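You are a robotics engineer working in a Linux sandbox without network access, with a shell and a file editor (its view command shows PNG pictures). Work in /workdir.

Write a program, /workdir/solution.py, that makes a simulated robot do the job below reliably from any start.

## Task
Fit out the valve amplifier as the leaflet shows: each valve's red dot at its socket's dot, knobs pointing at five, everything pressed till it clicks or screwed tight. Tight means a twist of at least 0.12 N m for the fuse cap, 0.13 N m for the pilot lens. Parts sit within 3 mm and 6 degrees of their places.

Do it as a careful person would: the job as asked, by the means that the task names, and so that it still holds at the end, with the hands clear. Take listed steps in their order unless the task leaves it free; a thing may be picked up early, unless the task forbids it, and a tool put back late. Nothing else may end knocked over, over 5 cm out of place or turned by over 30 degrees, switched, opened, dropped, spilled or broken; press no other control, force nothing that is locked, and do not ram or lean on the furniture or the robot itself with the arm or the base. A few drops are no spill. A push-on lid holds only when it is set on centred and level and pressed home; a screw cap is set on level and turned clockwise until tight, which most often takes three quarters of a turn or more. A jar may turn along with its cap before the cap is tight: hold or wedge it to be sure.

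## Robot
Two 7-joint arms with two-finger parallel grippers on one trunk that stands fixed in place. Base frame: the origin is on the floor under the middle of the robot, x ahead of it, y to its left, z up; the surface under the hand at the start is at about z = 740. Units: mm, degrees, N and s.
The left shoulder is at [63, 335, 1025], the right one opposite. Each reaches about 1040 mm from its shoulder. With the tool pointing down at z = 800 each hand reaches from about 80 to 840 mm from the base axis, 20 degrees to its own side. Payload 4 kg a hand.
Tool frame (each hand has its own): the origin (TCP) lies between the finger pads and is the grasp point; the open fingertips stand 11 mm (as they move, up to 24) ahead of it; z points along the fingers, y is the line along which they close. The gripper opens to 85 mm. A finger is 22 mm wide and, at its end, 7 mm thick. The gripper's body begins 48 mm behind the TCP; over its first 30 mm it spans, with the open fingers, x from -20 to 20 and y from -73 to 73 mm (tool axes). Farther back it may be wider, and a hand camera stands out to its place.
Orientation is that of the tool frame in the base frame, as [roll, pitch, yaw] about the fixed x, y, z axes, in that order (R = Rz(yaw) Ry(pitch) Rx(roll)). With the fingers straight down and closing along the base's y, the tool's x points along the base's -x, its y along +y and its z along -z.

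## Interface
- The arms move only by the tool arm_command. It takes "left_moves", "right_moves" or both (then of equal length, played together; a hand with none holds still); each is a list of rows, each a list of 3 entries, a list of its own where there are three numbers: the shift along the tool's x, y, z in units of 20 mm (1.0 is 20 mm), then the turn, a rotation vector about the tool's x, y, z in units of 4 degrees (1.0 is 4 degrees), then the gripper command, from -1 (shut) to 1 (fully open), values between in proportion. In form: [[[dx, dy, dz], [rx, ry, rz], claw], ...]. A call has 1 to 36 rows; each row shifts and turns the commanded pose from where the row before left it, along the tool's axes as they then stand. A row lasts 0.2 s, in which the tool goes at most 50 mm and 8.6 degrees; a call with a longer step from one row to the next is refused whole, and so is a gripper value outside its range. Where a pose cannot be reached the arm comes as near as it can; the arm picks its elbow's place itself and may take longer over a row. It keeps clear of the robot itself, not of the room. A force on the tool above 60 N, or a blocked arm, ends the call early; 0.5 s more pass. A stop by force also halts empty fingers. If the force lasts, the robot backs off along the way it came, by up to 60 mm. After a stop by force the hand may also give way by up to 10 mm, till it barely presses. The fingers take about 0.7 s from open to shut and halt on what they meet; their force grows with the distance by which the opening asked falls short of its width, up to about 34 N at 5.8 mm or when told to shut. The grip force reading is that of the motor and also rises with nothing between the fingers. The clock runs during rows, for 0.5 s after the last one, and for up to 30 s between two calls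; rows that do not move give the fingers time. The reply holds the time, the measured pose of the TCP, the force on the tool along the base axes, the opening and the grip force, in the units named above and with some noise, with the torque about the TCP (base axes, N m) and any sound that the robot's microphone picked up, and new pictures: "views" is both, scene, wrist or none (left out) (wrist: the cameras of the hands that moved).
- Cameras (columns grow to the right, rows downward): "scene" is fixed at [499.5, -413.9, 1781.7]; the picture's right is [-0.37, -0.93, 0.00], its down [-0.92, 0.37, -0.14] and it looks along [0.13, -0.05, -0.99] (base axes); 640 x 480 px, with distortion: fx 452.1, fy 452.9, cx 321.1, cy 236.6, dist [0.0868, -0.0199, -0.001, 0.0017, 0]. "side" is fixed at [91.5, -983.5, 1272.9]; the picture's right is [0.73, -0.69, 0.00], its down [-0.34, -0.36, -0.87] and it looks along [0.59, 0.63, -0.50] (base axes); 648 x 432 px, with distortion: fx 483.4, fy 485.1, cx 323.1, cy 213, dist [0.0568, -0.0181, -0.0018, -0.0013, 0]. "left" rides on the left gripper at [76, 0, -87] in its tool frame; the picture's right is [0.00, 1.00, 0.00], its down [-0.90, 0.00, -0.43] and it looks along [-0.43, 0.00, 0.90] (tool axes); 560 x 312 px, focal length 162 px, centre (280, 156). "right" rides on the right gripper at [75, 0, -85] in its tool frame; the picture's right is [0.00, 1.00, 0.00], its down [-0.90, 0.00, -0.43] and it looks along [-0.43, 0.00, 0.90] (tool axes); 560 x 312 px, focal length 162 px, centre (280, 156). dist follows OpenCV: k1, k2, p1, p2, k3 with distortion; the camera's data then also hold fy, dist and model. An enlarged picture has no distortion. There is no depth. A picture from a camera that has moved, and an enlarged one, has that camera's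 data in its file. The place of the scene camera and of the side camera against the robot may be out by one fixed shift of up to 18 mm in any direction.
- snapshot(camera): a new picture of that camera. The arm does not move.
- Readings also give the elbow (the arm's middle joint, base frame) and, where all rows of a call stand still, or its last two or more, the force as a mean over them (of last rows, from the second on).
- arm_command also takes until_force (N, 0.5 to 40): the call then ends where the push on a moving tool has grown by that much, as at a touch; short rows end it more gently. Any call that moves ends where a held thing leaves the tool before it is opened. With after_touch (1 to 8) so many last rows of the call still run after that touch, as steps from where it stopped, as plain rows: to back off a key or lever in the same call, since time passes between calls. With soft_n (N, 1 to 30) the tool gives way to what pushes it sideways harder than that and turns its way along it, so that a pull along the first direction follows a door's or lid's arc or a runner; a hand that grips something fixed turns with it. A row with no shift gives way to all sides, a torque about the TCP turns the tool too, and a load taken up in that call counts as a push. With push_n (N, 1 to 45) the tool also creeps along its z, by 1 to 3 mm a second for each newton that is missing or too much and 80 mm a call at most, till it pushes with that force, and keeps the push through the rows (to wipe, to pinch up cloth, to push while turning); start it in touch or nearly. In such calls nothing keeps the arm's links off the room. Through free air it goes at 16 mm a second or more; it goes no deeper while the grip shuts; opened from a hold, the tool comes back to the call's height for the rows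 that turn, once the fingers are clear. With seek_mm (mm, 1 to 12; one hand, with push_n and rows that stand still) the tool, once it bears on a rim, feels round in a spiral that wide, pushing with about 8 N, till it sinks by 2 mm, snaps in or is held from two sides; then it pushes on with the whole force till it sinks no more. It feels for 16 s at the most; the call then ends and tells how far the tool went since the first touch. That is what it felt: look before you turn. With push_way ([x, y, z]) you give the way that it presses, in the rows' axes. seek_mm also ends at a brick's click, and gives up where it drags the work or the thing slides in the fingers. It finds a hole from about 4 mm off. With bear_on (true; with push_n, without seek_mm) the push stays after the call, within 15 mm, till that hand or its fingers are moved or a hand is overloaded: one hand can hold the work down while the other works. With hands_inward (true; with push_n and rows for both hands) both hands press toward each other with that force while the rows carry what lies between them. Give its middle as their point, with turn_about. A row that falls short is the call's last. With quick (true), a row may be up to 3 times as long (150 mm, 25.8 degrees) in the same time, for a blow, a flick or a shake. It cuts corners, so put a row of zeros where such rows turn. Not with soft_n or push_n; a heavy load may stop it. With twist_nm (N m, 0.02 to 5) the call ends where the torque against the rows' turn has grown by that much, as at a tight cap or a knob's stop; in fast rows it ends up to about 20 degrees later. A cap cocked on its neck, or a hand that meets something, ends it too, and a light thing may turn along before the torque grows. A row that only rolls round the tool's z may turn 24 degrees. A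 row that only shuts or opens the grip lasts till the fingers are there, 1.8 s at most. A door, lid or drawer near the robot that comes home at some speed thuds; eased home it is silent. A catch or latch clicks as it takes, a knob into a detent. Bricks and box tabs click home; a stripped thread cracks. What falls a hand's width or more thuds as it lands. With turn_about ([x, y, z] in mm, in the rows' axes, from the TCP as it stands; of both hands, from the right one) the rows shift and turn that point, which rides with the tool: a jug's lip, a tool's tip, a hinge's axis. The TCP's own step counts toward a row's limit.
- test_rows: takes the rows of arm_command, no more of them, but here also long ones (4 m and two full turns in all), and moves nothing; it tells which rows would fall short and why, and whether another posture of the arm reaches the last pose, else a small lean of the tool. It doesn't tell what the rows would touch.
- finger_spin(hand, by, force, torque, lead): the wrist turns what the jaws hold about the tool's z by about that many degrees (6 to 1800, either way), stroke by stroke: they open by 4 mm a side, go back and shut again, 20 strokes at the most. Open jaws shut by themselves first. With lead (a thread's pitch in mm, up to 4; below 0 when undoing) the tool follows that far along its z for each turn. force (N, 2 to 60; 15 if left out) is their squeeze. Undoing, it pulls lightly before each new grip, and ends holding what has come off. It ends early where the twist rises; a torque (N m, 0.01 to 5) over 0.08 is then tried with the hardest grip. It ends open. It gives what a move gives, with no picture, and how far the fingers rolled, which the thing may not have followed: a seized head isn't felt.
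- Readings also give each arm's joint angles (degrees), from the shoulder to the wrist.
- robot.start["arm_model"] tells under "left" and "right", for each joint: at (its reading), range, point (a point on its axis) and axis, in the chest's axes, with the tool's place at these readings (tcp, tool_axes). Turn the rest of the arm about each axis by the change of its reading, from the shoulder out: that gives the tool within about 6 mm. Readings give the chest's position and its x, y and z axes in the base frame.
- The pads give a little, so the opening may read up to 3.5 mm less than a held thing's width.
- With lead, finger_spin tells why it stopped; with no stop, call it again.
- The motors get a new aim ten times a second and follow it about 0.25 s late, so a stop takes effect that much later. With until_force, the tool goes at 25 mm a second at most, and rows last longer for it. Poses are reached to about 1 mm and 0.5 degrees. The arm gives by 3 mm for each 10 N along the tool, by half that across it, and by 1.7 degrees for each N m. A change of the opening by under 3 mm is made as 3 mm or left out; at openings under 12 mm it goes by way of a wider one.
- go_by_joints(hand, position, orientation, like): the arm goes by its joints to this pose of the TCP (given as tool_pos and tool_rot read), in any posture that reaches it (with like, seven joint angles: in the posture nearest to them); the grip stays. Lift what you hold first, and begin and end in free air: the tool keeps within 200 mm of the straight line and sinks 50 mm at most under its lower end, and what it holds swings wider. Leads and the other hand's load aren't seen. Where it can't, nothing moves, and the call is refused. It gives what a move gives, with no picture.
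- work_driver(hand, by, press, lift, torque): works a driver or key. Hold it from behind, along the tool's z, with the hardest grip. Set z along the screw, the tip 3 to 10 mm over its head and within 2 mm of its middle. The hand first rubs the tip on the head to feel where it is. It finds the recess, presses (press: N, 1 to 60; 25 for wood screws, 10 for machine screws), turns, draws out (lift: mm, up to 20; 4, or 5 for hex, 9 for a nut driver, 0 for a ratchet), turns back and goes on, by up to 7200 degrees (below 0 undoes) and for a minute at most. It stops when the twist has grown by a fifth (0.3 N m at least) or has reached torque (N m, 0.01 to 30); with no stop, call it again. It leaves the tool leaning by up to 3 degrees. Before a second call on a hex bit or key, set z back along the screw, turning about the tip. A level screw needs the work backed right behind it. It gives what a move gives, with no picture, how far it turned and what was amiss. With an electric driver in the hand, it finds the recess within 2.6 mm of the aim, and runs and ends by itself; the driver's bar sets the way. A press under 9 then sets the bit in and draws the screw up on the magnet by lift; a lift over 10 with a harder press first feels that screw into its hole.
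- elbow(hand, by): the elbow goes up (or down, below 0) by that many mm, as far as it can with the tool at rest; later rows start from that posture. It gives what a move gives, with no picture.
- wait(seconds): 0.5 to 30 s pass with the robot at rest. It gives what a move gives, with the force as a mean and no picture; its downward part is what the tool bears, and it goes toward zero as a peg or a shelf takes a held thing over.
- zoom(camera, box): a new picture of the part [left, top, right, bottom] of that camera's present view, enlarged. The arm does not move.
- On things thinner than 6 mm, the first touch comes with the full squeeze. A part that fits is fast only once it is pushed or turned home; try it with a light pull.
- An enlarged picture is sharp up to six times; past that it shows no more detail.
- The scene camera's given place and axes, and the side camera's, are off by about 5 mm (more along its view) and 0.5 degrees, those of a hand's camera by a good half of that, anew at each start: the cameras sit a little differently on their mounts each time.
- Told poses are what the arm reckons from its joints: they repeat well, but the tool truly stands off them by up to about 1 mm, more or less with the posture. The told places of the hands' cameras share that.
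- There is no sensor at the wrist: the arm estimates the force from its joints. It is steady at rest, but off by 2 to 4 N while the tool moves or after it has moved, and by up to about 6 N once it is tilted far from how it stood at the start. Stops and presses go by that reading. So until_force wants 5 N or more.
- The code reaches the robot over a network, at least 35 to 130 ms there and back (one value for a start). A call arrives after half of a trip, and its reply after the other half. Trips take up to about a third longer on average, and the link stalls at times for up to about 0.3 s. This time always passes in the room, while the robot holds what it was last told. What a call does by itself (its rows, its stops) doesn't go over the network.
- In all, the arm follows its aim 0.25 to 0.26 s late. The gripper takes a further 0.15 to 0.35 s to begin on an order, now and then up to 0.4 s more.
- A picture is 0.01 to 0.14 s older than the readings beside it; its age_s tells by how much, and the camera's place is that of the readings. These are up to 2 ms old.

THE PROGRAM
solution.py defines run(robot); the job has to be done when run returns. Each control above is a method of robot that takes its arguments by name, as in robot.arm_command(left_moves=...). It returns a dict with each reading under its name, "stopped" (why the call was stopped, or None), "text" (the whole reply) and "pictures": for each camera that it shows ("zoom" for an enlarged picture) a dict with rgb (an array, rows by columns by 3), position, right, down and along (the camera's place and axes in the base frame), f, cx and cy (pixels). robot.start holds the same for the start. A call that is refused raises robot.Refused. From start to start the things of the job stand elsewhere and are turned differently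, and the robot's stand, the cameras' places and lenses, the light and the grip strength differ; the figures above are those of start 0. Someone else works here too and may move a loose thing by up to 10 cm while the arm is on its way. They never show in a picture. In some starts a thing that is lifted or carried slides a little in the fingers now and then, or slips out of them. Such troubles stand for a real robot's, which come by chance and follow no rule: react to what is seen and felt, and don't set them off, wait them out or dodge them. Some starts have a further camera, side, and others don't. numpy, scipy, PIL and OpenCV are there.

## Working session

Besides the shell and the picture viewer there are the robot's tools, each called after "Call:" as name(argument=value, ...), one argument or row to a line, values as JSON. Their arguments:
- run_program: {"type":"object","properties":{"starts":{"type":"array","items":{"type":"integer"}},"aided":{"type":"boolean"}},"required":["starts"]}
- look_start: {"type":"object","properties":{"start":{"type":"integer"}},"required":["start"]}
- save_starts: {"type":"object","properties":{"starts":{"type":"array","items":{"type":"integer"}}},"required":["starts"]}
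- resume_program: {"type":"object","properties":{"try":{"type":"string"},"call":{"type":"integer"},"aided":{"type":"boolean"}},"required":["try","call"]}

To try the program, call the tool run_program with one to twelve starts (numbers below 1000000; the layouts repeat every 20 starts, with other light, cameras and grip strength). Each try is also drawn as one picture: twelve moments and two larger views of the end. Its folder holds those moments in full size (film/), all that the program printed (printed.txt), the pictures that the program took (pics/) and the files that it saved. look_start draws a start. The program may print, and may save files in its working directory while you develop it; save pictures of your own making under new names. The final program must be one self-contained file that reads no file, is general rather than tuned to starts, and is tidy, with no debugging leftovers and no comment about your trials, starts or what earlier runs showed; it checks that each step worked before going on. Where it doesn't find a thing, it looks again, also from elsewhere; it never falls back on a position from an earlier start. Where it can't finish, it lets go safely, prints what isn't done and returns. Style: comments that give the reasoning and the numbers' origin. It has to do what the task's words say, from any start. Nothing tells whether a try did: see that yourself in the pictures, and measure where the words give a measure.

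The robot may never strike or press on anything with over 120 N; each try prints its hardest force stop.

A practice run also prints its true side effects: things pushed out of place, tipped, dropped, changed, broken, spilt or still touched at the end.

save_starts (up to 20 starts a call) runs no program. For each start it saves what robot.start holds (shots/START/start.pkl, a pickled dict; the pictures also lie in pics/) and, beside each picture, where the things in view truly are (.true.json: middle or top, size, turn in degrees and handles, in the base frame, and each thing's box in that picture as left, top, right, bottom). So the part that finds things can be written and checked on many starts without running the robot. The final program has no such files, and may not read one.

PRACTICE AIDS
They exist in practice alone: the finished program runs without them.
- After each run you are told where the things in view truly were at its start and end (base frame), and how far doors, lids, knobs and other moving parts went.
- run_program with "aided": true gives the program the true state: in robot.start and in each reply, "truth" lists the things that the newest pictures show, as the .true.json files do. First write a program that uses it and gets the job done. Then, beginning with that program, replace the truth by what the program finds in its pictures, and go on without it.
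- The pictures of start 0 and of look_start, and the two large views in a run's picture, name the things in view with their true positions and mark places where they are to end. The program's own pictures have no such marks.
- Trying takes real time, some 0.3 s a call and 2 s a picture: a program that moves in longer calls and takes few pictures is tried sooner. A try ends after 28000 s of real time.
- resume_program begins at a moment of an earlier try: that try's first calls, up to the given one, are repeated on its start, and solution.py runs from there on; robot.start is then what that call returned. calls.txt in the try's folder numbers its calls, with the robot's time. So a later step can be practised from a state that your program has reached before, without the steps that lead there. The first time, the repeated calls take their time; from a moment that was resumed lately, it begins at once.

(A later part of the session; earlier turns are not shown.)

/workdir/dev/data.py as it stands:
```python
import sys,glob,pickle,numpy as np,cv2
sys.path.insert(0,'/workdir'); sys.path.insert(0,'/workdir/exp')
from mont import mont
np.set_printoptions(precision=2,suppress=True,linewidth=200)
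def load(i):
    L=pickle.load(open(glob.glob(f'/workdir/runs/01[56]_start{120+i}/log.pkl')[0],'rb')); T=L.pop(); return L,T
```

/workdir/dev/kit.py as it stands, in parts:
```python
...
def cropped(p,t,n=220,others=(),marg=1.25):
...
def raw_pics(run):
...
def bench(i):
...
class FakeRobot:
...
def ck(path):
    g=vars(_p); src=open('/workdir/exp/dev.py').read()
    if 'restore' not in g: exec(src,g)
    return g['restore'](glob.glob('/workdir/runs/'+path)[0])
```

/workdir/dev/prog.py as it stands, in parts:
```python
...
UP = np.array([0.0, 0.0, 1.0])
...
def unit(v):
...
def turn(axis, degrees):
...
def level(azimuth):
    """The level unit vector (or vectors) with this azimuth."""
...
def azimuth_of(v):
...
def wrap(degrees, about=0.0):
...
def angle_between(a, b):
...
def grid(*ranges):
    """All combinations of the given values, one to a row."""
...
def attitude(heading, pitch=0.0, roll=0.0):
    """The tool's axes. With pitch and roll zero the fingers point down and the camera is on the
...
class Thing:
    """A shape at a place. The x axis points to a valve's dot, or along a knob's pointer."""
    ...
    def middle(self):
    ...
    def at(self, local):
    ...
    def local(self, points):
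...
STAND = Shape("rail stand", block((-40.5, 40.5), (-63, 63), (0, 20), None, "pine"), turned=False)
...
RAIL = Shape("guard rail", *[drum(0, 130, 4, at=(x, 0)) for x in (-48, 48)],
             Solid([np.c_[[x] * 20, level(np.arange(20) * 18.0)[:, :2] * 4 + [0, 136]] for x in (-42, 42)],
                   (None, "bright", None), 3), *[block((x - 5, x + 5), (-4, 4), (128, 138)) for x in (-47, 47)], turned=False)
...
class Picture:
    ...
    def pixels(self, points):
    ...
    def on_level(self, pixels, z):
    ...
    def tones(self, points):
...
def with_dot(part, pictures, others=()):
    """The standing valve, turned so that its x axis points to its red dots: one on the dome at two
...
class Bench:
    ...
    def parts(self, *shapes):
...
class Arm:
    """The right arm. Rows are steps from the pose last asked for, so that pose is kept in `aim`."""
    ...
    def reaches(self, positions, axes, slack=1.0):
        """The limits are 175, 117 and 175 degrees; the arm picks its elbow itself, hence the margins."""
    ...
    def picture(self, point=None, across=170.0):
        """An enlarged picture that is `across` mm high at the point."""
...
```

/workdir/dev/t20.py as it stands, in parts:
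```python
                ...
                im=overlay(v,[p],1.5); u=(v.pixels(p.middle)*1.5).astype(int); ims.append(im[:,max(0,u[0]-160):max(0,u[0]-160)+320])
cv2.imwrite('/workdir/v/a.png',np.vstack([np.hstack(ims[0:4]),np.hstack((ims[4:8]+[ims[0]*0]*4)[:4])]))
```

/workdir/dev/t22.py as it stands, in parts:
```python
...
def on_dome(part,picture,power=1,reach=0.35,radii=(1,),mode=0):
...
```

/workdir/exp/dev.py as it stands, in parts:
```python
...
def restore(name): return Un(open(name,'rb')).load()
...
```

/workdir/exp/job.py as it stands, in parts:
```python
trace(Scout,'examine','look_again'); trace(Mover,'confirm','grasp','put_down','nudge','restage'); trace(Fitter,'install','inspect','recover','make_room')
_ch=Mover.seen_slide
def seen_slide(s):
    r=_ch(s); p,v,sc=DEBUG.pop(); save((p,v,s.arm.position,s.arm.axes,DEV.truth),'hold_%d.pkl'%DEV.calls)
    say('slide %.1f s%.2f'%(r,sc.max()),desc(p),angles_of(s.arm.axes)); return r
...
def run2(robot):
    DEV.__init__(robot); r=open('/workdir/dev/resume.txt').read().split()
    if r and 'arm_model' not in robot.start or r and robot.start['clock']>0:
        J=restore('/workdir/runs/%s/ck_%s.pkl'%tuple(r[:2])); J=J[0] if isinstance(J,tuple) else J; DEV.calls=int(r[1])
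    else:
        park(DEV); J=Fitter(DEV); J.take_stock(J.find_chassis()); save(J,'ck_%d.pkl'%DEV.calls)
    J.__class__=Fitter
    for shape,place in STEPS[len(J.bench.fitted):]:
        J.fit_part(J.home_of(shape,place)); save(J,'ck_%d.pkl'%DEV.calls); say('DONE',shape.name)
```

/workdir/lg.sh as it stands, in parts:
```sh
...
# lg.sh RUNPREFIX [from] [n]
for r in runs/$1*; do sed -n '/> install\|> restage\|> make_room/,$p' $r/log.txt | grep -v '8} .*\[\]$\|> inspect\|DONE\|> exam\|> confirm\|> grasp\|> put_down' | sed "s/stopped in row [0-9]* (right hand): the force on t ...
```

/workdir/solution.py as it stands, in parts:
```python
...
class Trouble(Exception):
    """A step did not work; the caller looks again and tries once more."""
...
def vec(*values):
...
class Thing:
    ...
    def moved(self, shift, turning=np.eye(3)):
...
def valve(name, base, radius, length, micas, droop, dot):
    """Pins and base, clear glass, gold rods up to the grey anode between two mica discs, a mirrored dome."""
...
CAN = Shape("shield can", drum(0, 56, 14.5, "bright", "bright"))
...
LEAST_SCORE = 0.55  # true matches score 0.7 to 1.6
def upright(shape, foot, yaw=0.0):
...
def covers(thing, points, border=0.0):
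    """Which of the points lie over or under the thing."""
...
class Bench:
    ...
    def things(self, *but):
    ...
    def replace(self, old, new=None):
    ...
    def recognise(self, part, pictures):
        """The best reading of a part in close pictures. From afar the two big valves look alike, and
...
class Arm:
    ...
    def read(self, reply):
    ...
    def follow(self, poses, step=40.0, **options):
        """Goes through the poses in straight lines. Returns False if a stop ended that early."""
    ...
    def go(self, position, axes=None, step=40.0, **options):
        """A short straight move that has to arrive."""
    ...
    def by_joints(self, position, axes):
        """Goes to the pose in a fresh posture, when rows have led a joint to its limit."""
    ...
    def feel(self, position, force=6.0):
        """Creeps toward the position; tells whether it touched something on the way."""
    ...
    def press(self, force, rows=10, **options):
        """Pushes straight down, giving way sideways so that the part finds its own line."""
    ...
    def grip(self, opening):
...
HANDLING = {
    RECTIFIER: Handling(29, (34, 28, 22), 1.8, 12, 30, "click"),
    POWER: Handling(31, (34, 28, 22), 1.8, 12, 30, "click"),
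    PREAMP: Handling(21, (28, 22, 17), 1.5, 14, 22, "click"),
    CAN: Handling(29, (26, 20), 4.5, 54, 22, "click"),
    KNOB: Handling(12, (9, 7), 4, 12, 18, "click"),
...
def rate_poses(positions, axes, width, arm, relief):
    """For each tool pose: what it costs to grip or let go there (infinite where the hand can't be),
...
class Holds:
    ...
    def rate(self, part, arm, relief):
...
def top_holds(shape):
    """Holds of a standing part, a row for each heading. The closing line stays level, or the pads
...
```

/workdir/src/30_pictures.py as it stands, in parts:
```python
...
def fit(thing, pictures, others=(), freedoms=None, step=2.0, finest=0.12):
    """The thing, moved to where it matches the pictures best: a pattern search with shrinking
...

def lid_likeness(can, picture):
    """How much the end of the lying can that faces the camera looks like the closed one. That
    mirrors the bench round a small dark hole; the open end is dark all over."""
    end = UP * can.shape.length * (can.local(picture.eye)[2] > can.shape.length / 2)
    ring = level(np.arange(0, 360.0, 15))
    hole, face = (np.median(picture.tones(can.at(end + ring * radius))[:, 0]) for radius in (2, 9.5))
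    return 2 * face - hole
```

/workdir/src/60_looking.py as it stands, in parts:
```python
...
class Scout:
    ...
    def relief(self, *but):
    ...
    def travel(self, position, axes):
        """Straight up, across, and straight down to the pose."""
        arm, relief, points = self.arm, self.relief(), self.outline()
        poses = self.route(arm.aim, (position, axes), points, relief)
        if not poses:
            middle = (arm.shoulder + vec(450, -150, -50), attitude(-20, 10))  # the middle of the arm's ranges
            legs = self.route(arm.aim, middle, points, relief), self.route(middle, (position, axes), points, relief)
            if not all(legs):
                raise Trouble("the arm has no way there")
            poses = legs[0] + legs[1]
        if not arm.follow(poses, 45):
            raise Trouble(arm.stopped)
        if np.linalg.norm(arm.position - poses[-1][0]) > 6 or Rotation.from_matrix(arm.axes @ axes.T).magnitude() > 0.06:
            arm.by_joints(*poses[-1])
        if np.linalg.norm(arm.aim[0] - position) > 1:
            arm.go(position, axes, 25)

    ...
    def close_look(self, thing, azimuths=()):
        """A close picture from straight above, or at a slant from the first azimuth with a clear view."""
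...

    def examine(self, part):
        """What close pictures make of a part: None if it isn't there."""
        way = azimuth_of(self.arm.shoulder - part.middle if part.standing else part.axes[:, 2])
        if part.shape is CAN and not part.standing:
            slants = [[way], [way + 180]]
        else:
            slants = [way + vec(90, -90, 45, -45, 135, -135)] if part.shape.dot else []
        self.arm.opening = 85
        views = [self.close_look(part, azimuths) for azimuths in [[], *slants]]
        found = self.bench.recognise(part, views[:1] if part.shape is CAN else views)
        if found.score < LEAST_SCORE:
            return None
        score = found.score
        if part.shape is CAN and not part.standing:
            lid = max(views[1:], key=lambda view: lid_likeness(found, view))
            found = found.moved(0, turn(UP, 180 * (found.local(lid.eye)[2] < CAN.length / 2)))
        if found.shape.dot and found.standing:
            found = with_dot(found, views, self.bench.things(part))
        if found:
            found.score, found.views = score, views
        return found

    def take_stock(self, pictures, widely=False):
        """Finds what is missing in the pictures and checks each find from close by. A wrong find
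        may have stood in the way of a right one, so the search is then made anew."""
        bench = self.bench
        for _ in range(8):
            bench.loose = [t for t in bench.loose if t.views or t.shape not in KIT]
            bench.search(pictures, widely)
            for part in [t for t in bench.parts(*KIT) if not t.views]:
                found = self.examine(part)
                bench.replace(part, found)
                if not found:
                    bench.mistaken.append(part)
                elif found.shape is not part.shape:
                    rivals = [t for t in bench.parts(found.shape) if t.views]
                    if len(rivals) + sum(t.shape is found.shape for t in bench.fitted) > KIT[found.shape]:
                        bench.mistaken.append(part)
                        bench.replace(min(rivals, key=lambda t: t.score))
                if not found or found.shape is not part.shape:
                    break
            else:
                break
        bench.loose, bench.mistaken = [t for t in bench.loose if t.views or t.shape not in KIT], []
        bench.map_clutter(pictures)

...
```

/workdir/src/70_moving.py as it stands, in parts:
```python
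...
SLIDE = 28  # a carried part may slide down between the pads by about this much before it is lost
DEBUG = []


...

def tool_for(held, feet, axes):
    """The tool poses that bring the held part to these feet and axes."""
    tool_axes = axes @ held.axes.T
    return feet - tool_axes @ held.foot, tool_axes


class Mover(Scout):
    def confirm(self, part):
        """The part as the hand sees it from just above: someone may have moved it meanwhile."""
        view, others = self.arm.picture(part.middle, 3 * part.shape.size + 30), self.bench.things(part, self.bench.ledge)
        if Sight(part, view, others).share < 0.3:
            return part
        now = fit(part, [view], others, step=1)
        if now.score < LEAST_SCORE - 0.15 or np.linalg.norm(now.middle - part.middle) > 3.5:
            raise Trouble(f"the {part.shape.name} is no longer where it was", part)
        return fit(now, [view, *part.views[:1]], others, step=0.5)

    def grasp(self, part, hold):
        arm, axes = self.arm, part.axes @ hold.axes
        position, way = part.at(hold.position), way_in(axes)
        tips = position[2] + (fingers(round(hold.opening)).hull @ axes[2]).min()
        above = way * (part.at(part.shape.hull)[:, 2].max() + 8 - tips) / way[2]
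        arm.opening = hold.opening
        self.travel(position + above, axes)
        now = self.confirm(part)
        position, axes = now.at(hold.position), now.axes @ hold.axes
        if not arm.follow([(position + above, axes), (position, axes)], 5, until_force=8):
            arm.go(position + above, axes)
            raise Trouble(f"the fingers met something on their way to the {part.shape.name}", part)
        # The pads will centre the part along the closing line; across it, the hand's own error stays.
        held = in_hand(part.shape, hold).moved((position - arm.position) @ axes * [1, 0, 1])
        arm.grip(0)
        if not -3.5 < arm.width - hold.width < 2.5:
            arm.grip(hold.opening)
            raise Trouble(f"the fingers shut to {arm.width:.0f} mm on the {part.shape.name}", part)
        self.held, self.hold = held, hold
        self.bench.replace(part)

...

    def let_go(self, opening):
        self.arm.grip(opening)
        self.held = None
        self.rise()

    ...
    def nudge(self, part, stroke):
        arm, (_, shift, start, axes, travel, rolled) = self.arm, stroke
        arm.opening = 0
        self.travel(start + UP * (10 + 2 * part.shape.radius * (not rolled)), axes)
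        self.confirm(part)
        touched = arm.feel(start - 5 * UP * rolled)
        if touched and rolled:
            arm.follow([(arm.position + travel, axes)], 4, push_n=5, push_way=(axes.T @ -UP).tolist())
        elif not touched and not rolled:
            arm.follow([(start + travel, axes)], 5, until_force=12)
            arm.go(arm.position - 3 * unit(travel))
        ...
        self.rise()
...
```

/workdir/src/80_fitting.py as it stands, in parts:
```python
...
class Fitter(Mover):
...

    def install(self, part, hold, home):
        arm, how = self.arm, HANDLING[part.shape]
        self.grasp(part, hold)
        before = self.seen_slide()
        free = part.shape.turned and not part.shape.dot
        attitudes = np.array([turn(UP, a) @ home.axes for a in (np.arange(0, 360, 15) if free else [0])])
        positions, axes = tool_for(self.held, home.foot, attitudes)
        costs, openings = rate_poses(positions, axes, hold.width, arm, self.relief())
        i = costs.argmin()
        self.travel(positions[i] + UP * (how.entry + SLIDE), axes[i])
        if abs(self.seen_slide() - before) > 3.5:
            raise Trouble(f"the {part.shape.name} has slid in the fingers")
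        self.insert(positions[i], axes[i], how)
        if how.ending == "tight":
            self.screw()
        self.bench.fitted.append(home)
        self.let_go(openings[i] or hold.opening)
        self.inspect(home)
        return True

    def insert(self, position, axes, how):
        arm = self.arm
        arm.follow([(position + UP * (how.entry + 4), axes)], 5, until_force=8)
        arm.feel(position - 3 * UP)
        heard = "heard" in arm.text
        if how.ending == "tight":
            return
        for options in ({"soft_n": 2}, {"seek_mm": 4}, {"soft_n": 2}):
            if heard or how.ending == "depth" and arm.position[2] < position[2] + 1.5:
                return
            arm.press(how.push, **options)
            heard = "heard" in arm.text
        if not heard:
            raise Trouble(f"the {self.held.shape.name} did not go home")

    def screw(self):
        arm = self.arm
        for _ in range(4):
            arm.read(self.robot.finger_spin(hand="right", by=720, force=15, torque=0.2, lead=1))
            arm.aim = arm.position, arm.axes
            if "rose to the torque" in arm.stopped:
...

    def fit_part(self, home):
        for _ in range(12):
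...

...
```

```bash
cd /workdir && cat >> dev/t22.py <<'E'
ims=[]
for i,p,v,y in [s for s in S if angle_between(s[2].eye-s[1].top,UP)<10][:54:3]:
    q=on_dome(p,v,mode=1,power=2); d=with_dot(q,[v]); c0=q.shape.solids[-1].corners; R=np.linalg.norm(c0[0,:2])
    g=grid(np.linspace(1.4,-1.4,210),np.linspace(1.4,-1.4,210))[:,::-1]*R; g=np.c_[g[:,1],g[:,0]]
    pts=q.at(UP*c0[0,2])+np.c_[g,np.zeros(len(g))]@turn(UP,y).T
    im=cv2.remap(v.rgb,v.pixels(pts).reshape(210,210,2),None,cv2.INTER_CUBIC)[:,:,::-1].copy()
    cv2.line(im,(105,0),(105,30),(0,255,0)); cv2.line(im,(105,100),(105,110),(0,255,0))
    for a in range(0,360,15): cv2.circle(im,(int(105+75*np.cos(np.radians(a))),int(105+75*np.sin(np.radians(a)))),0,(0,255,0))
    cv2.putText(im,'%d %.1f'%(i,wrap(d.yaw-y) if d else 99),(2,12),0,.45,(0,255,255),1); ims.append(im)
cv2.imwrite('/workdir/v/a.png',np.vstack([np.hstack(ims[k:k+6]) for k in (0,6,12)]))
E
cd dev && sed -i "s/^for name,kw in .*/for name,kw in ():/" t22.py && python3 t22.py
```

```text
(no output)
```

View /workdir/v/a.png

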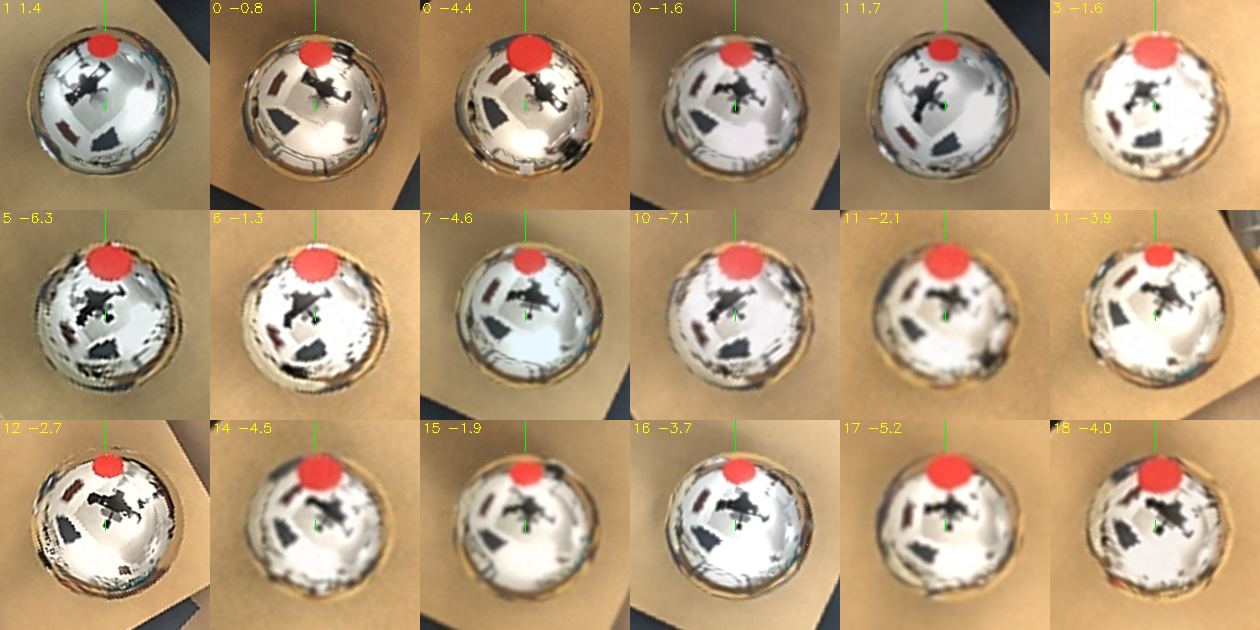

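```bash
cd /workdir && grep -n 'inspect' runs/029_start180/log.txt | cut -c1-200; ls runs/029_start180/pics | head -12; sed -n '120,128p' runs/029_start180/calls.txt | cut -c1-150
```

```text
11:  16 121 > inspect rectifier valve [ 794.8 -442.9  838.2] yaw179.9 s0.00 [T  [ 1.2 -0.1 -0.2] y-91.0 t1]
12:  18 126 < inspect rectifier valve [ 796.8 -443.1  835.6] yaw176.8 s0.00 [T  [-0.8  0.1  2.4] y-91.0 t1]
26:  43 139 > inspect power valve [ 794.6 -544.9  845.2] yaw179.9 s0.00 [T  [3.4 0.9 0.8] y-85.0 t4]
27:  46 144 < inspect power valve [ 795.1 -542.9  845.6] yaw-169.5 s0.00 [T  [ 2.9 -1.1  0.4] y-85.0 t4]
73: 143 226 > inspect power valve [ 794.7 -493.9  845.2] yaw179.9 s0.00 [T  [ 0.3 -0.1 -0.2] y-90.0 t1]
75: 146 232 < inspect power valve [ 796.1 -493.4  841.7] yaw179.6 s0.00 [T  [-1.1 -0.6  3.3] y-90.0 t1]
88: 166 244 > inspect preamp valve [ 733.7 -469.8  823. ] yaw179.9 s0.00 [T  [ 0.3 -0.2  0. ] y-91.0 t0]
90: 168 250 < inspect preamp valve [ 733.5 -469.3  820.6] yaw180.0 s0.00 [T  [ 0.5 -0.7  2.4] y-91.0 t0]
103: 185 263 > inspect preamp valve [ 733.7 -521.8  823. ] yaw179.9 s0.00 [T  [ 0.3 -0.2  0. ] y-89.0 t1]
105: 188 269 < inspect preamp valve [ 733.3 -521.1  820.3] yaw-178.6 s0.00 [T  [ 0.7 -0.9  2.7] y-89.0 t1]
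133_zoom.json
133_zoom.png
137_zoom.json
137_zoom.png
140_zoom.json
140_zoom.png
143_zoom.json
143_zoom.png
151_zoom.json
151_zoom.png
155_zoom.json
155_zoom.png
120 241.2 s arm_command
121 242.4 s arm_command
122 244.7 s arm_command
123 244.8 s zoom
124 247.6 s arm_command
125 248.8 s arm_command
126 248.9 s zoom
127 264.1 s arm_command
128 265.3 s arm_command
```

```bash
cd /workdir && cat > dev/t23.py <<'E'
from kit import *
J=ck('029_start180/ck_269.pkl'); cam=J.arm.camera
P=[Picture(d,cam) for d in raw_pics('029_start180')]
ims=[]
for h in J.bench.fitted:
    want=h.middle+level(180)*140+UP*(150+h.shape.length/2)
    v=min(P,key=lambda p:np.linalg.norm(p.eye-want)+5*angle_between(h.middle-p.eye,p.on_level(np.array([[280.,156]]),h.middle[2])[0]-p.eye)); print(v.eye-h.middle,v.grain)
    ims.append(cropped(v,h,420,marg=1.0))
cv2.imwrite('/workdir/v/a.png',np.vstack([np.hstack(ims[:3]),np.hstack(ims[3:]+[ims[0]*0])]))
E
cd dev && python3 t23.py
```

```text
[-140.9   -0.1  191. ] 0.44007440271747
[-139.9   -0.1  197.8] 0.5189695543718161
[-141.2    0.3  197.6] 0.517126459449482
[-141.1    0.1  175.5] 0.31752808280330375
[-140.5   -0.1  176.1] 0.31886438425370844
```

View /workdir/v/a.png

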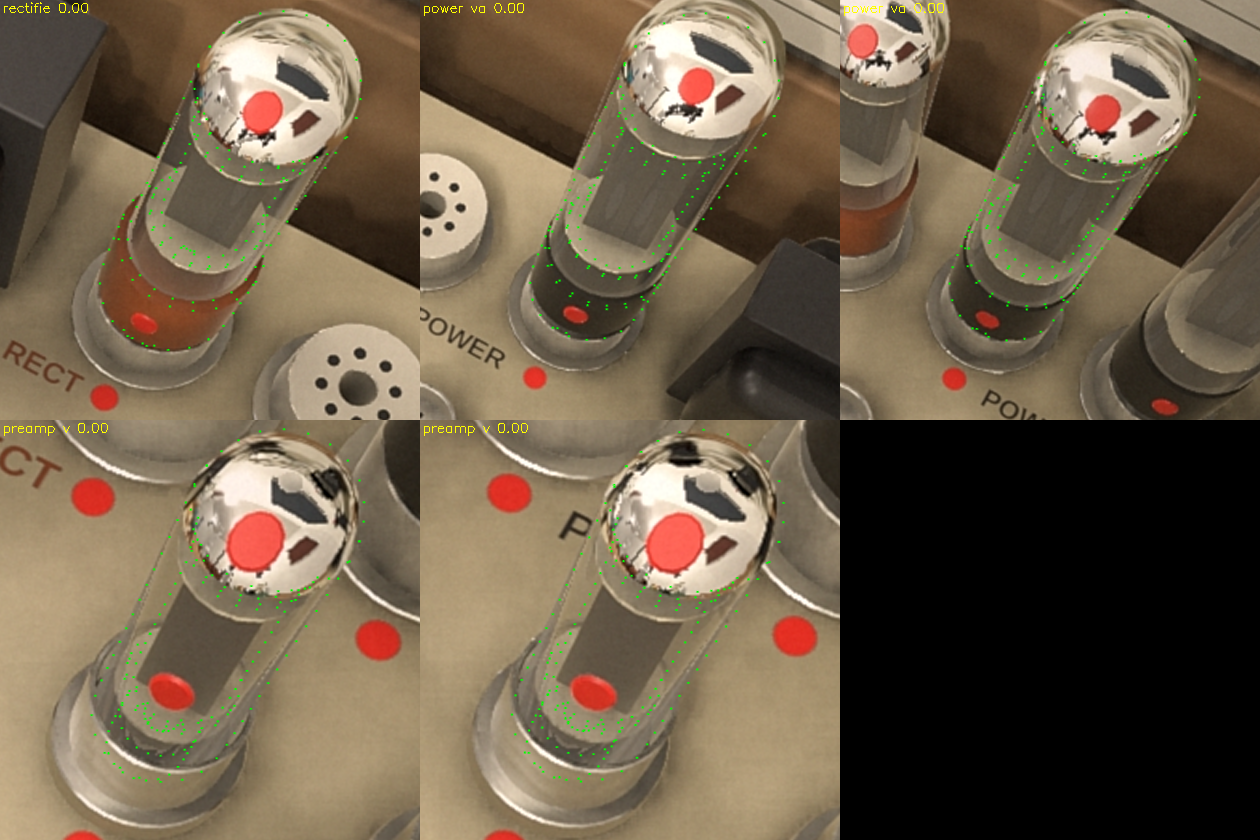

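```bash
cd /workdir && cat > dev/t24.py <<'E'
from kit import *
J=ck('029_start180/ck_269.pkl'); cam=J.arm.camera; import prog
S=[s for s in prog.restore('/workdir/dev/dots.pkl') if angle_between(s[2].eye-s[1].top,UP)>10]
P=[Picture(d,cam) for d in raw_pics('029_start180')]
S2=[]
for h,y in zip(J.bench.fitted,(179,185,180,179,181)):
    want=h.middle+level(180)*140+UP*(150+h.shape.length/2)
    v=min(P,key=lambda p:np.linalg.norm(p.eye-want)+5*angle_between(h.middle-p.eye,p.on_level(np.array([[280.,156]]),h.middle[2])[0]-p.eye)); S2.append((0,h,v,y))
S=S2+S
def centred(part,picture,gain=4,mode=0,lean=True,dbg=None):
    eye=part.local(picture.eye); toward=unit(eye*[1,1,0]); across=np.cross(UP,toward)
    corners=part.shape.solids[-1].corners; glass=np.linalg.norm(corners[0,:2])
    heights=np.arange(15,corners[0,2],1.0)
    radii=np.where(heights<31,part.shape.dot[0],glass)[:,None]
    c=radii/np.linalg.norm(eye[:2]); steps=np.arange(-48,49)*0.125
    G=[]
    for side in (-1,1):
        pts=(radii*(toward*c+side*across*np.sqrt(1-c*c))+np.outer(heights,UP))[:,None]+np.outer(steps,across)
        t=ndimage.uniform_filter1d(picture.tones(part.at(pts)),5,0)
        g=ndimage.gaussian_filter1d(t,1.5,1,order=1)*np.float32([1.5,3,3])*8
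        G.append(np.tanh(gain*np.linalg.norm(g,axis=-1)) if mode!=2 else np.tanh(gain*g)*side)
    if mode==1: G=[g-ndimage.uniform_filter1d(g,20,1) for g in G]
    r=np.arange(-14,9); off=np.arange(-30,31)
    M=(G[0][:,48+off[:,None]-r]*G[1][:,48+off[:,None]+r]).reshape(len(heights),len(off),-1).sum(-1)
    ab=grid(np.arange(-16,17),np.arange(-24,25) if lean else [0])
    line=np.clip(np.rint(ab[:,:1]+ab[:,1:]*(heights-22)/part.shape.length).astype(int)+30,0,60)
    a,b=ab[M[np.arange(len(heights)),line].sum(1).argmax()]*.125
    R=turn(part.axes@toward,-np.degrees(b/part.shape.length))
    return Thing(part.shape,part.at(across*(a-22*b/part.shape.length)),R@part.axes),a,b
if __name__=='__main__':
  A=np.array([angle_between(v.eye-p.top,UP) for i,p,v,y in S]); C=np.array([abs(np.cos(np.radians(azimuth_of(v.eye-p.top)-y))) for i,p,v,y in S])
  print(C[:12].round(1))
  for kw in (None,{},dict(gain=1.5),dict(mode=1),dict(mode=1,gain=1.5),dict(mode=1,gain=8),dict(mode=2),dict(mode=2,gain=1.5),dict(mode=1,lean=False)):
    E=[]
    for i,p,v,y in S:
        q=with_dot(p if kw is None else centred(p,v,**kw)[0],[v]); E.append(wrap(q.yaw-y) if q else np.nan)
    E=np.array(E); m=(A<30)&(C>.8)
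    print(kw,'n%d rms %.2f max %.1f'%(m.sum(),np.sqrt(np.nanmean(E[m]**2)),np.nanmax(abs(E[m]))),E[:12].round(1))
E
cd dev && python3 t24.py
```

```text
[1.  1.  1.  1.  1.  0.9 0.5 0.4 0.2 0.8 0.6 0.6]
None n19 rms 6.70 max 10.0 [-1.2 -1.4 -1.8 -2.2 -3.2 -2.4  1.6  3.8  3.6 -4.8  4.7  1.2]
{} n19 rms 7.62 max 12.9 [-0.6 -0.3 -0.4 -0.3  0.2 -1.1  0.3  2.6  1.9 -3.1  5.4 -0.1]
{'gain': 1.5} n19 rms 8.16 max 14.2 [-0.6 -0.3 -0.4 -0.6 -0.2 -1.1  0.2  3.4  2.3 -3.1  4.8 -0.1]
{'mode': 1} n19 rms 6.81 max 14.6 [-0.1 -0.8 -0.4 -0.3  0.4 -0.7  0.3  3.4  2.9 -2.1  4.5  0.8]
{'mode': 1, 'gain': 1.5} n19 rms 8.05 max 15.7 [-0.  -0.8 -0.4 -0.6 -0.2 -0.7  0.8  3.4  2.3 -2.1  4.5  1.1]
{'mode': 1, 'gain': 8} n19 rms 7.45 max 15.3 [-0.1 -0.3 -0.4 -0.3  0.4 -0.4  0.3  2.6  2.9 -2.1  4.8  0.2]
{'mode': 2} n19 rms 7.67 max 14.2 [-0.3 -0.3 -0.4 -0.1 -0.1 -0.4  0.8  3.   2.1 -7.2  5.6  0.4]
{'mode': 2, 'gain': 1.5} n19 rms 7.54 max 14.2 [-0.3 -0.8 -0.4 -0.8 -1.1 -0.4  0.8  3.   1.9 -7.5  5.3  0.6]
{'mode': 1, 'lean': False} n19 rms 6.38 max 11.9 [-0.   1.1 -0.7 -0.6 -1.6 -1.1  0.5  3.   2.7 -2.4  5.3  0.2]
```

```bash
cd /workdir && cat > dev/t25.py <<'E'
from kit import *
arm=Arm(FakeRobot(0))
for i in range(20):
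    B=bench(i); s=B.parts(STAND)[0]; a=Arm(FakeRobot(i)); out=[]
    for r in B.parts(RAIL):
        best=[]
        for flip in (0,180):
          for pitch in (0,10,-10,22,-22,30,-30,40,-40):
            for roll in np.arange(-24,25,2):
                ax=r.axes@attitude(flip,pitch,roll); p=r.at(UP*136)
                if a.reaches(p+UP*25,ax,0.3): best.append((abs(roll),abs(pitch),flip,pitch,roll))
        out.append(min(best)[2:] if best else None)
    print(i,B.chassis.foot[:2].round(),'%.1f'%B.chassis.yaw,'stand',s.foot[:2].round(),'%.0f'%wrap(2*s.yaw)+'/2',a.shoulder.round(),out)
E
cd dev && python3 t25.py | sed 's/np.int64//g'; sed -n 1,45p ../exp/e12.py | cut -c1-220 | tail -25
```

```text
0 [ 739. -490.] -0.0 stand [ 828. -179.] -1/2 [  60. -330. 1025.] [(0, 22, (-6)), (0, 22, (-16))]
1 [ 740. -490.] 0.0 stand [ 797. -181.] -33/2 [  60. -330. 1025.] [(0, -30, (0)), (0, -10, (0))]
2 [ 741. -488.] 0.2 stand [ 737. -207.] 10/2 [  60. -330. 1025.] [(0, 0, (0)), (0, 10, (0))]
3 [ 740. -490.] -0.0 stand [ 817. -202.] 21/2 [  60. -330. 1025.] [(0, 0, (-8)), (0, 0, (-16))]
4 [ 740. -490.] 0.0 stand [ 829. -217.] -5/2 [  60. -330. 1025.] [(0, 22, (-6)), (0, 10, (-16))]
5 [ 740. -490.] 0.0 stand [ 812. -194.] 3/2 [  60. -330. 1025.] [(0, 22, (-4)), (0, 10, (-14))]
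6 [ 740. -489.] 0.1 stand [ 828. -196.] 4/2 [  60. -330. 1025.] [(0, 10, (-8)), (0, 0, (-18))]
7 [ 740. -490.] -0.0 stand [ 812. -175.] 13/2 [  60. -330. 1025.] [(0, 10, (-6)), (0, 0, (-16))]
8 [ 740. -490.] 0.0 stand [ 803. -195.] -14/2 [  60. -330. 1025.] [(0, -40, (6)), (0, -22, (0))]
9 [ 739. -491.] 0.0 stand [ 811. -198.] 7/2 [  60. -330. 1025.] [(0, 22, (-4)), (0, 10, (-14))]
10 [ 739. -490.] 0.0 stand [ 805. -200.] -12/2 [  60. -330. 1025.] [(0, -30, (8)), (0, -22, (0))]
11 [ 740. -488.] 0.1 stand [ 804. -180.] -26/2 [  60. -330. 1025.] [(0, -40, (2)), (0, -22, (0))]
12 [ 740. -490.] 0.1 stand [ 777. -209.] 45/2 [  60. -330. 1025.] [(0, 0, (0)), (0, -22, (-4))]
13 [ 740. -490.] 0.1 stand [ 816. -221.] -0/2 [  60. -330. 1025.] [(0, 22, (-4)), (0, 10, (-14))]
14 [ 740. -490.] -0.0 stand [ 816. -171.] -14/2 [  60. -330. 1025.] [(0, -40, (8)), (0, -30, (0))]
15 [ 740. -490.] 0.0 stand [ 820. -222.] 4/2 [  60. -330. 1025.] [(0, 10, (-6)), (0, 0, (-16))]
16 [ 740. -489.] -0.0 stand [ 821. -174.] 4/2 [  60. -330. 1025.] [(0, -10, (16)), (0, -22, (6))]
17 [ 739. -490.] 0.0 stand [ 821. -197.] 27/2 [  60. -330. 1025.] [(0, 0, (-8)), (0, 0, (-16))]
18 [ 740. -491.] -0.1 stand [ 815. -210.] 0/2 [  60. -330. 1025.] [(0, 22, (-4)), (0, 10, (-14))]
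19 [ 740. -489.] 0.0 stand [ 815. -178.] 5/2 [  60. -330. 1025.] [(0, -22, (14)), (0, -40, (4))]
    G=[]
    for p in LOG:
        f=p['rgb'].astype(int); m=(f[...,1]-np.maximum(f[...,0],f[...,2])>45)
        if m.sum()>60:
            v,u=np.nonzero(m); G.append(back(p,A(u.mean(),v.mean()),752))
    if G: TR['lens']=dict(name='pilot lens',centre=list(np.median(G,0)),foot_top_z=[740,759],yaw=0,tilt=90)
    D=A(742,-500,793.5)
    for i,(h,p,d) in enumerate([(0,25,240),(90,20,240),(-100,20,240),(0,35,150),(20,50,230)]):
        a.look(D,d,HR(h,p)); at(a,D,3 if d>200 else 2.2,'cal%d'%i)
    seen=[]
    for t in sorted(TR.values(),key=lambda t:(t['centre'][1])):
        c=A(*t['centre'])
        if not any(k in t['name'] for k in ('valve','can','pointer','pilot','fuse','rail')) or any(np.linalg.norm(c-s)<9 for s in seen): continue
        if 'rail' in t['name']: c[2]=880
        seen.append(c); azi=az(c-SH); top=max(c[2],t['foot_top_z'][1]-10); c[2]=top
        for j,(h,p) in enumerate([(0,25),(25,45)] if c[0]>680 or c[1]<-780 else [(0,25),(70,5)]):
            a.look(c,210,HR(azi+h,p)); at(a,c,3,'close%d %s'%(j,t['name'])); LOG[-1]['thing']=t
        if 'can' in t['name']:
            p=LOG[-2]; v,u=np.nonzero(p['rgb'].min(2)>165); P=back(p,np.c_[u,v].astype(float),765); P=P[np.linalg.norm(P[:,:2]-c[:2],axis=1)<27]
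            if len(P)>30:
                d=np.linalg.svd(P[:,:2]-P[:,:2].mean(0),full_matrices=False)[2][0]; h=az(d)
                for e in (0,180):
                    E=c+hd(h+e)*28; E[2]=754.5
                    a.look(E,200,HR(h+e,-10)); at(a,E,4,'end'); LOG[-1]['thing']=t
    LOG.append(list(TR.values())); dump()
```

```bash
cd /workdir && sed -n '1,27p;80,90p' runs/029_start180/log.txt | cut -c1-250 | sed "s/stopped in row [0-9]* (right hand): the force on the tool changed by as much as was asked[^']*/TOUCH/"
```

```text
   4 107 > install rectifier valve [ 716.6 -191.8  790.9] yaw-154.1 s0.89 ([ 2.7 -1.1 81.4], A[157.5  12.    0. ], 29, 49.00) rectifier valve [ 794.8 -442.9  838.2] yaw179.9 s0.00
   4 107 > grasp rectifier valve [ 716.6 -191.8  790.9] yaw-154.1 s0.89 ([ 2.7 -1.1 81.4], A[157.5  12.    0. ], 29, 49.00)
   6 109 > confirm rectifier valve [ 716.6 -191.8  790.9] yaw-154.1 s0.89 [T  [ 0.4 -0.2  0.1] y-65.0 t0]
   7 110 < confirm rectifier valve [ 716.6 -191.8  790.9] yaw-154.1 s1.15 [T  [ 0.4 -0.2  0.1] y-65.0 t0]
   8 111       arm_co {'until_force': 8} [ 714.2 -191.9  829.3] F [-0.2 -0.1  3.4] w 49.1 []
   9 113 slide 3.2 s0.98 rectifier valve [ 716.6 -191.8  791. ] yaw-154.0 s0.00 [T  [ 0.4 -0.2 -0. ] y-65.0 t0] [ 3.5 12.   0.2]
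  12 116 slide 1.0 s0.90 rectifier valve [ 794.7 -443.1  877.8] yaw-180.0 s0.00 [T  [0.3 0.1 0.2] y-91.0 t0] [-22.5  12.    0.1]
  12 117       arm_co {'until_force': 8} [ 792.3 -441.9  892.7] F [-0.6 -0.4  1.3] w 27.6 []
  13 118       arm_co {'until_force': 6.0} [ 792.3 -442.1  885.5] F [-1.3  0.5  2.6] w 27.6 ['TOUCH']
  15 119       arm_co {'push_n': 30, 'soft_n': 2} [ 793.8 -441.7  876.2] F [-4.4  1.7 30. ] w 27.6 ['heard: snap']
  16 121 > inspect rectifier valve [ 794.8 -442.9  838.2] yaw179.9 s0.00 [T  [ 1.2 -0.1 -0.2] y-91.0 t1]
  18 126 < inspect rectifier valve [ 796.8 -443.1  835.6] yaw176.8 s0.00 [T  [-0.8  0.1  2.4] y-91.0 t1]
  18 126 < install True
  18 126 DONE rectifier valve
  29 126 > install power valve [ 656.1 -192.5  797.9] yaw134.4 s1.06 [T  [0.9 0.5 0.1] y-130.0 t0] ([ 3.5  1.5 89. ], A[-157.5   16.    -0. ], 31, 51.00) power valve [ 794.6 -544.9  845.2] yaw179.9 s0.00
  29 126 > grasp power valve [ 656.1 -192.5  797.9] yaw134.4 s1.06 [T  [0.9 0.5 0.1] y-130.0 t0] ([ 3.5  1.5 89. ], A[-157.5   16.    -0. ], 31, 51.00)
  32 128 > confirm power valve [ 656.1 -192.5  797.9] yaw134.4 s1.06 [T  [0.9 0.5 0.1] y-130.0 t0]
  33 129 < confirm power valve [ 658.4 -191.4  797.9] yaw134.4 s1.04 [T  [-1.4 -0.6  0.1] y-130.0 t0]
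  33 130       arm_co {'until_force': 8} [ 655.1 -190.1  836.6] F [-0.9  0.9  4. ] w 51.2 []
  34 132 slide -2.5 s0.99 power valve [ 658.4 -191.5  798.1] yaw134.5 s0.00 [T  [-1.4  0.5 -0.1] y-130.0 t1] [-23.   16.    0.1]
  37 134 slide -4.2 s0.80 power valve [ 794.2 -544.9  886. ] yaw179.6 s0.00 [T  [-1.2 -0.1 -0. ] y-85.0 t1] [22.1 16.  -0.1]
  37 135       arm_co {'until_force': 8} [ 791.8 -546.1  900.6] F [-1.1 -0.6  2.5] w 31.2 []
  38 136       arm_co {'until_force': 6.0} [ 790.9 -546.1  896.4] F [-0.8  0.6  5.3] w 31.2 ['TOUCH']
  40 137       arm_co {'push_n': 30, 'soft_n': 2} [ 794.8 -545.4  895.5] F [-0.4  1.1 31.7] w 31.2 []
  42 138       arm_co {'push_n': 30, 'seek_mm': 4} [ 797.2 -544.7  884. ] F [-1.8  1.6  6.1] w 31.2 ['the right tool went since the first touch: [2.4, 0.3, -11.6]', 'heard: snap', 'stopped in row 10 (right hand): it sank and bears again, or is held f
  43 139 > inspect power valve [ 794.6 -544.9  845.2] yaw179.9 s0.00 [T  [3.4 0.9 0.8] y-85.0 t4]
  46 144 < inspect power valve [ 795.1 -542.9  845.6] yaw-169.5 s0.00 [T  [ 2.9 -1.1  0.4] y-85.0 t4]
 158 234 > confirm preamp valve [ 656.2 -247.4  782. ] yaw-134.0 s0.89 [T  [-0.2 -0.6  0. ] y-45.0 t0]
 159 235 < confirm preamp valve [ 656.2 -247.3  782. ] yaw-134.0 s0.95 [T  [-0.2 -0.7  0. ] y-45.0 t0]
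 159 236       arm_co {'until_force': 8} [ 656.  -247.3  806.1] F [ 0.8 -0.9  2.5] w 41.1 []
 160 238 slide -1.5 s0.78 preamp valve [ 656.1 -247.1  782.2] yaw-134.3 s0.00 [T  [-0.1  0.1 -0.2] y-45.0 t0] [23.2 -0.2  0.1]
 162 240 slide -3.2 s0.80 preamp valve [ 732.9 -469.7  864.3] yaw-179.9 s0.00 [T  [ 0.1 -0.3 -0.3] y-91.0 t0] [-22.4  -0.   -0. ]
 163 241       arm_co {'until_force': 8} [ 733.5 -469.9  865.1] F [-0.6  0.5  1.9] w 20.0 []
 164 242       arm_co {'until_force': 6.0} [ 733.6 -470.1  853.7] F [-0.7 -0.9  3.5] w 20.0 ['TOUCH']
 165 243       arm_co {'push_n': 22, 'soft_n': 2} [ 733.6 -469.7  847.3] F [-2.7  0.2 21.8] w 20.0 ['heard: snap']
 166 244 > inspect preamp valve [ 733.7 -469.8  823. ] yaw179.9 s0.00 [T  [ 0.3 -0.2  0. ] y-91.0 t0]
 167 246       go_by_ {'hand': 'right', 'position': [682.3958835269049, -469.67277331241166, 937.6932533649897], 'orientation': [180.0, -14.999999999999996, 0.0]} [ 682.2 -469.9  937.8] F [-1.1  1.1  0.3] w 85.3 []
 168 250 < inspect preamp valve [ 733.5 -469.3  820.6] yaw180.0 s0.00 [T  [ 0.5 -0.7  2.4] y-91.0 t0]
```

```bash
cd /workdir && python3 - <<'E'
import re
def sub(path,old,new,n=1):
    s=open(path).read(); assert s.count(old)>=1,(path,old); open(path,'w').write(s.replace(old,new,n))
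sub('src/30_pictures.py','def lid_likeness(','''def centred(valve, picture):
    """The standing valve, shifted and leant across the line of sight till its two long sides lie
    on edges that mirror each other. A dot's bearing is only as good as that: 0.2 mm make a degree."""
    shape, eye, step = valve.shape, valve.local(picture.eye), 0.125
    toward, dome = unit(eye * [1, 1, 0]), shape.solids[-1].corners[0]
    across, heights = np.cross(UP, toward), np.arange(15, dome[2])
    radii = np.where(heights < 31, shape.dot[0], dome[0])[:, None]
    near = radii / np.linalg.norm(eye[:2])
    edges = []
    for side in (-1, 1):
        outline = radii * (toward * near + side * across * np.sqrt(1 - near ** 2)) + np.outer(heights, UP)
        tones = ndimage.uniform_filter1d(picture.tones(valve.at(outline[:, None] + np.outer(np.arange(-48, 49) * step, across))), 5, 0)
        edge = np.tanh(np.linalg.norm(ndimage.gaussian_filter1d(tones, 1.5, 1, order=1) * [70, 140, 140], axis=-1))
        edges.append(edge - ndimage.uniform_filter1d(edge, 20, 1))
    shifts, outward = np.arange(-30, 31)[:, None], np.arange(-14, 9)
    mirrored = np.sum(edges[0][:, 48 + shifts - outward] * edges[1][:, 48 + shifts + outward], -1)
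    trials = grid(np.arange(-16, 17), np.arange(-24, 25))
    lines = np.clip(np.rint(trials[:, :1] + trials[:, 1:] * heights / shape.length).astype(int) + 30, 0, 60)
    shift, lean = trials[mirrored[np.arange(len(heights)), lines].sum(1).argmax()] * step
    return Thing(shape, valve.at(across * shift), valve.axes @ turn(toward, -np.degrees(lean / shape.length)))


def lid_likeness(''')
s=open('src/60_looking.py').read()
a=s.index('    def examine('); b=s.index('    def take_stock(')
s=s[:a]+'''    def examine(self, part):
        """What close pictures make of a part: None if it isn't there."""
        self.arm.opening = 85
        views, others, way = [self.close_look(part)], self.bench.things(part), azimuth_of(part.axes[:, 2])
        if part.shape.dot and part.standing:
            way = (with_dot(self.bench.recognise(part, views), views, others) or part).yaw
            views.append(self.close_look(part, way + vec(0, 20, -20, 180, 40, -40, 150, -150)))
        elif part.shape.dot:
            views.append(self.close_look(part, way + vec(90, -90, 45, -45, 135, -135)))
        found = self.bench.recognise(part, views)
        score = found.score
        if score < LEAST_SCORE:
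            return None
        if part.shape is CAN and not part.standing:
            lid = max((self.close_look(found, [way + end]) for end in (0, 180)), key=lambda view: lid_likeness(found, view))
            found = found.moved(0, turn(UP, 180 * (found.local(lid.eye)[2] < CAN.length / 2)))
        if found.shape.dot and found.standing:
            rough, fine = with_dot(found, views, others), with_dot(centred(found, views[1]), views[1:], others)
            if not rough:
                return None
            head_on = fine and abs(unit((views[1].eye - found.middle)[:2]) @ rough.axes[:2, 0]) > 0.75
            found = upright(found.shape, found.foot, (fine if head_on else rough).yaw)
        found.score, found.views = score, views
        return found

'''+s[b:]
s=s.replace('''        if not arm.follow(poses, 45):
            raise Trouble(arm.stopped)
        if np.linalg.norm(arm.position - poses[-1][0]) > 6 or Rotation.from_matrix(arm.axes @ axes.T).magnitude() > 0.06:
            arm.by_joints(*poses[-1])
''','''        for way in (poses, poses[-1:]):
            if not arm.follow(way, 45):
                raise Trouble(arm.stopped)
            if np.linalg.norm(arm.position - poses[-1][0]) < 4 and Rotation.from_matrix(arm.axes @ axes.T).magnitude() < 0.04:
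                break
        else:
            arm.by_joints(*poses[-1])
''')
open('src/60_looking.py','w').write(s)

s=open('src/70_moving.py').read()
s=s.replace('DEBUG = []\n','')
a=s.index('    def confirm('); b=s.index('    def grasp(')
s=s[:a]+'''    def approach(self, part, position, axes, opening):
        """Brings the hand to just above the part. Someone may have moved the part meanwhile, so it
        is looked for from there; that view is a poor one, so a doubt is settled from farther up."""
        self.arm.opening = opening
        self.travel(position, axes)
        view = self.arm.picture(part.middle, 3 * part.shape.size + 30)
        now = fit(part, [view], self.bench.things(part, self.bench.ledge), step=1, finest=0.5)
        if part not in self.bench.loose or now.score > LEAST_SCORE and distance(now, part) < 3:
            return
        now = self.examine(part)
        if not now or distance(now, part) > 2:
            raise Trouble(f"the {part.shape.name} is no longer where it was", part)
        self.arm.opening = opening
        self.travel(position, axes)

'''+s[b:]
s=s.replace('''        arm.opening = hold.opening
        self.travel(position + above, axes)
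        now = self.confirm(part)
        position, axes = now.at(hold.position), now.axes @ hold.axes
        if not arm.follow([(position + above, axes), (position, axes)], 5, until_force=8):''','''        self.approach(part, position + above, axes, hold.opening)
        if not arm.follow([(position, axes)], 5, until_force=8):''')
a=s.index('    def seen_slide('); b=s.index('    def let_go(')
s=s[:a]+s[b:]
s=s.replace('''        self.arm.grip(opening)
        self.held = None''','''        self.arm.grip(opening)
        self.arm.aim, self.held = (self.arm.position, self.arm.axes), None''')
s=s.replace('''        arm.opening = 0
        self.travel(start + UP * (10 + 2 * part.shape.radius * (not rolled)), axes)
        self.confirm(part)
''','''        self.approach(part, start + UP * (10 + 2 * part.shape.radius * (not rolled)), axes, 0)
''')
s=s.replace('''def tool_for(''','''def distance(one, other):
    """How far two readings of a part are apart at its ends, or at a knob's pointer."""
    ends = np.array([[0, 0, 0], UP * one.shape.length, [one.shape.radius * (not one.shape.turned), 0, 0]])
    return np.linalg.norm(one.at(ends) - other.at(ends), axis=1).max()


def tool_for(''')
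open('src/70_moving.py','w').write(s)

s=open('src/80_fitting.py').read()
a=s.index('    def install('); b=s.index('    def fit_part(')
s=s[:a]+'''    def install(self, part, hold, home):
        arm, how = self.arm, HANDLING[part.shape]
        self.grasp(part, hold)
        free = part.shape.turned and not part.shape.dot
        attitudes = np.array([turn(UP, a) @ home.axes for a in (np.arange(0, 360, 15) if free else [0])])
        positions, axes = tool_for(self.held, home.foot, attitudes)
        costs, openings = rate_poses(positions, axes, hold.width, arm, self.relief())
        i = costs.argmin()
        self.travel(positions[i] + UP * (how.entry + SLIDE), axes[i])
        self.insert(positions[i], axes[i], how)
        self.bench.fitted.append(home)
        self.let_go(openings[i] or hold.opening)
        self.set_right(home)
        return True

    def insert(self, position, axes, how):
        """Takes the held part from above its place to its home."""
        arm, name = self.arm, self.held.shape.name
        if not arm.follow([(position + UP * (how.entry + 4), axes)], 5, until_force=8):
            raise Trouble(f"the {name} touches too early, so it has slid in the fingers")
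        arm.feel(position - 3 * UP)
        if how.ending == "tight":
            return self.screw()
        for options in ({"soft_n": 2}, {"seek_mm": 4}, {"soft_n": 2}, None):
            if "heard: snap" in arm.text or how.ending == "depth" and arm.position[2] < position[2] + 1.5:
                return self.ease_off(position, axes)
            if not options:
                raise Trouble(f"the {name} did not go home")
            if "seek_mm" in options:
                self.ease_off(position, axes)
            arm.press(how.push, **options)

    def ease_off(self, position, axes):
        """Takes the push off (the arm gives 3 mm for 10 N), and the sideways drift that came with it."""
        arm = self.arm
        arm.go(vec(*position[:2], arm.position[2] + 0.3 * max(arm.force[2] - 4, 0)), axes, 3)

    def screw(self):
        arm = self.arm
        for _ in range(4):
            arm.read(self.robot.finger_spin(hand="right", by=720, force=15, torque=0.2, lead=1))
            arm.aim = arm.position, arm.axes
            if "rose to the torque" in arm.stopped:
                return
        raise Trouble("the thread did not come tight")

    def inspect(self, home):
        """The fitted part as close pictures show it, or None. Its foot can only be in its place, so a
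        shift of its top is a lean."""
        self.arm.opening = 85
        shape, others = home.shape, [self.bench.chassis] + [t for t in self.bench.fitted if not covers(home, t.foot[None])[0]]
        found = fit(home, [self.close_look(home)], others)
        if found.score < LEAST_SCORE - 0.15 or np.linalg.norm(found.foot - home.foot) > 8:
            return None
        lean = (found.foot - home.foot) / shape.length * (shape.length > 50)
        found = Thing(shape, found.foot - lean * shape.length, Rotation.from_rotvec(np.cross(UP, lean)).as_matrix() @ found.axes)
        if shape.dot:
            front = self.close_look(home, home.yaw + vec(0, 15, -15))
            return with_dot(centred(found, front), [front], others)
        return found

    def set_right(self, home):
        """Turns and straightens a fitted part till it is within half of what the task allows."""
        holds = top_holds(home.shape)
        for _ in range(4):
            found = self.inspect(home)
            if not found:
                self.bench.fitted.remove(home)
                raise Trouble(f"the {home.shape.name} is not in its place", home)
            if HANDLING[home.shape].ending != "click" or Rotation.from_matrix(found.axes @ home.axes.T).magnitude() < np.radians(3) \\
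                    and np.linalg.norm(found.middle - home.middle) < 1.5:
                return
            costs, openings = holds.rate(found, self.arm, self.relief(home))
            cost, hold = holds.best(costs + holds.rate(home, self.arm, self.relief(home))[0], openings)
            if not np.isfinite(cost):
                return
            self.grasp(found, hold)
            self.arm.go(*tool_for(self.held, home.foot, home.axes), 1)
            self.let_go(hold.opening)

'''+s[b:]
open('src/80_fitting.py','w').write(s)
s=open('exp/dev.py').read()
s=s[:s.index('_ch=Mover.seen_slide')].replace("'confirm','grasp'","'approach','grasp'").replace("'inspect',","'inspect','ease_off',")
open('exp/dev.py','w').write(s)
E
sed -i 's/^    J.__class__=Fitter/    J.__class__=Fitter; DEV.verbose="v" in r/' exp/job.py
echo "029_start180 269 v" > dev/resume.txt; ./mk.sh dev job; python3 -c "import ast;ast.parse(open('/workdir/solution.py').read())"
```

```text
Traceback (most recent call last):
  File "<stdin>", line 198, in <module>
ValueError: substring not found
```

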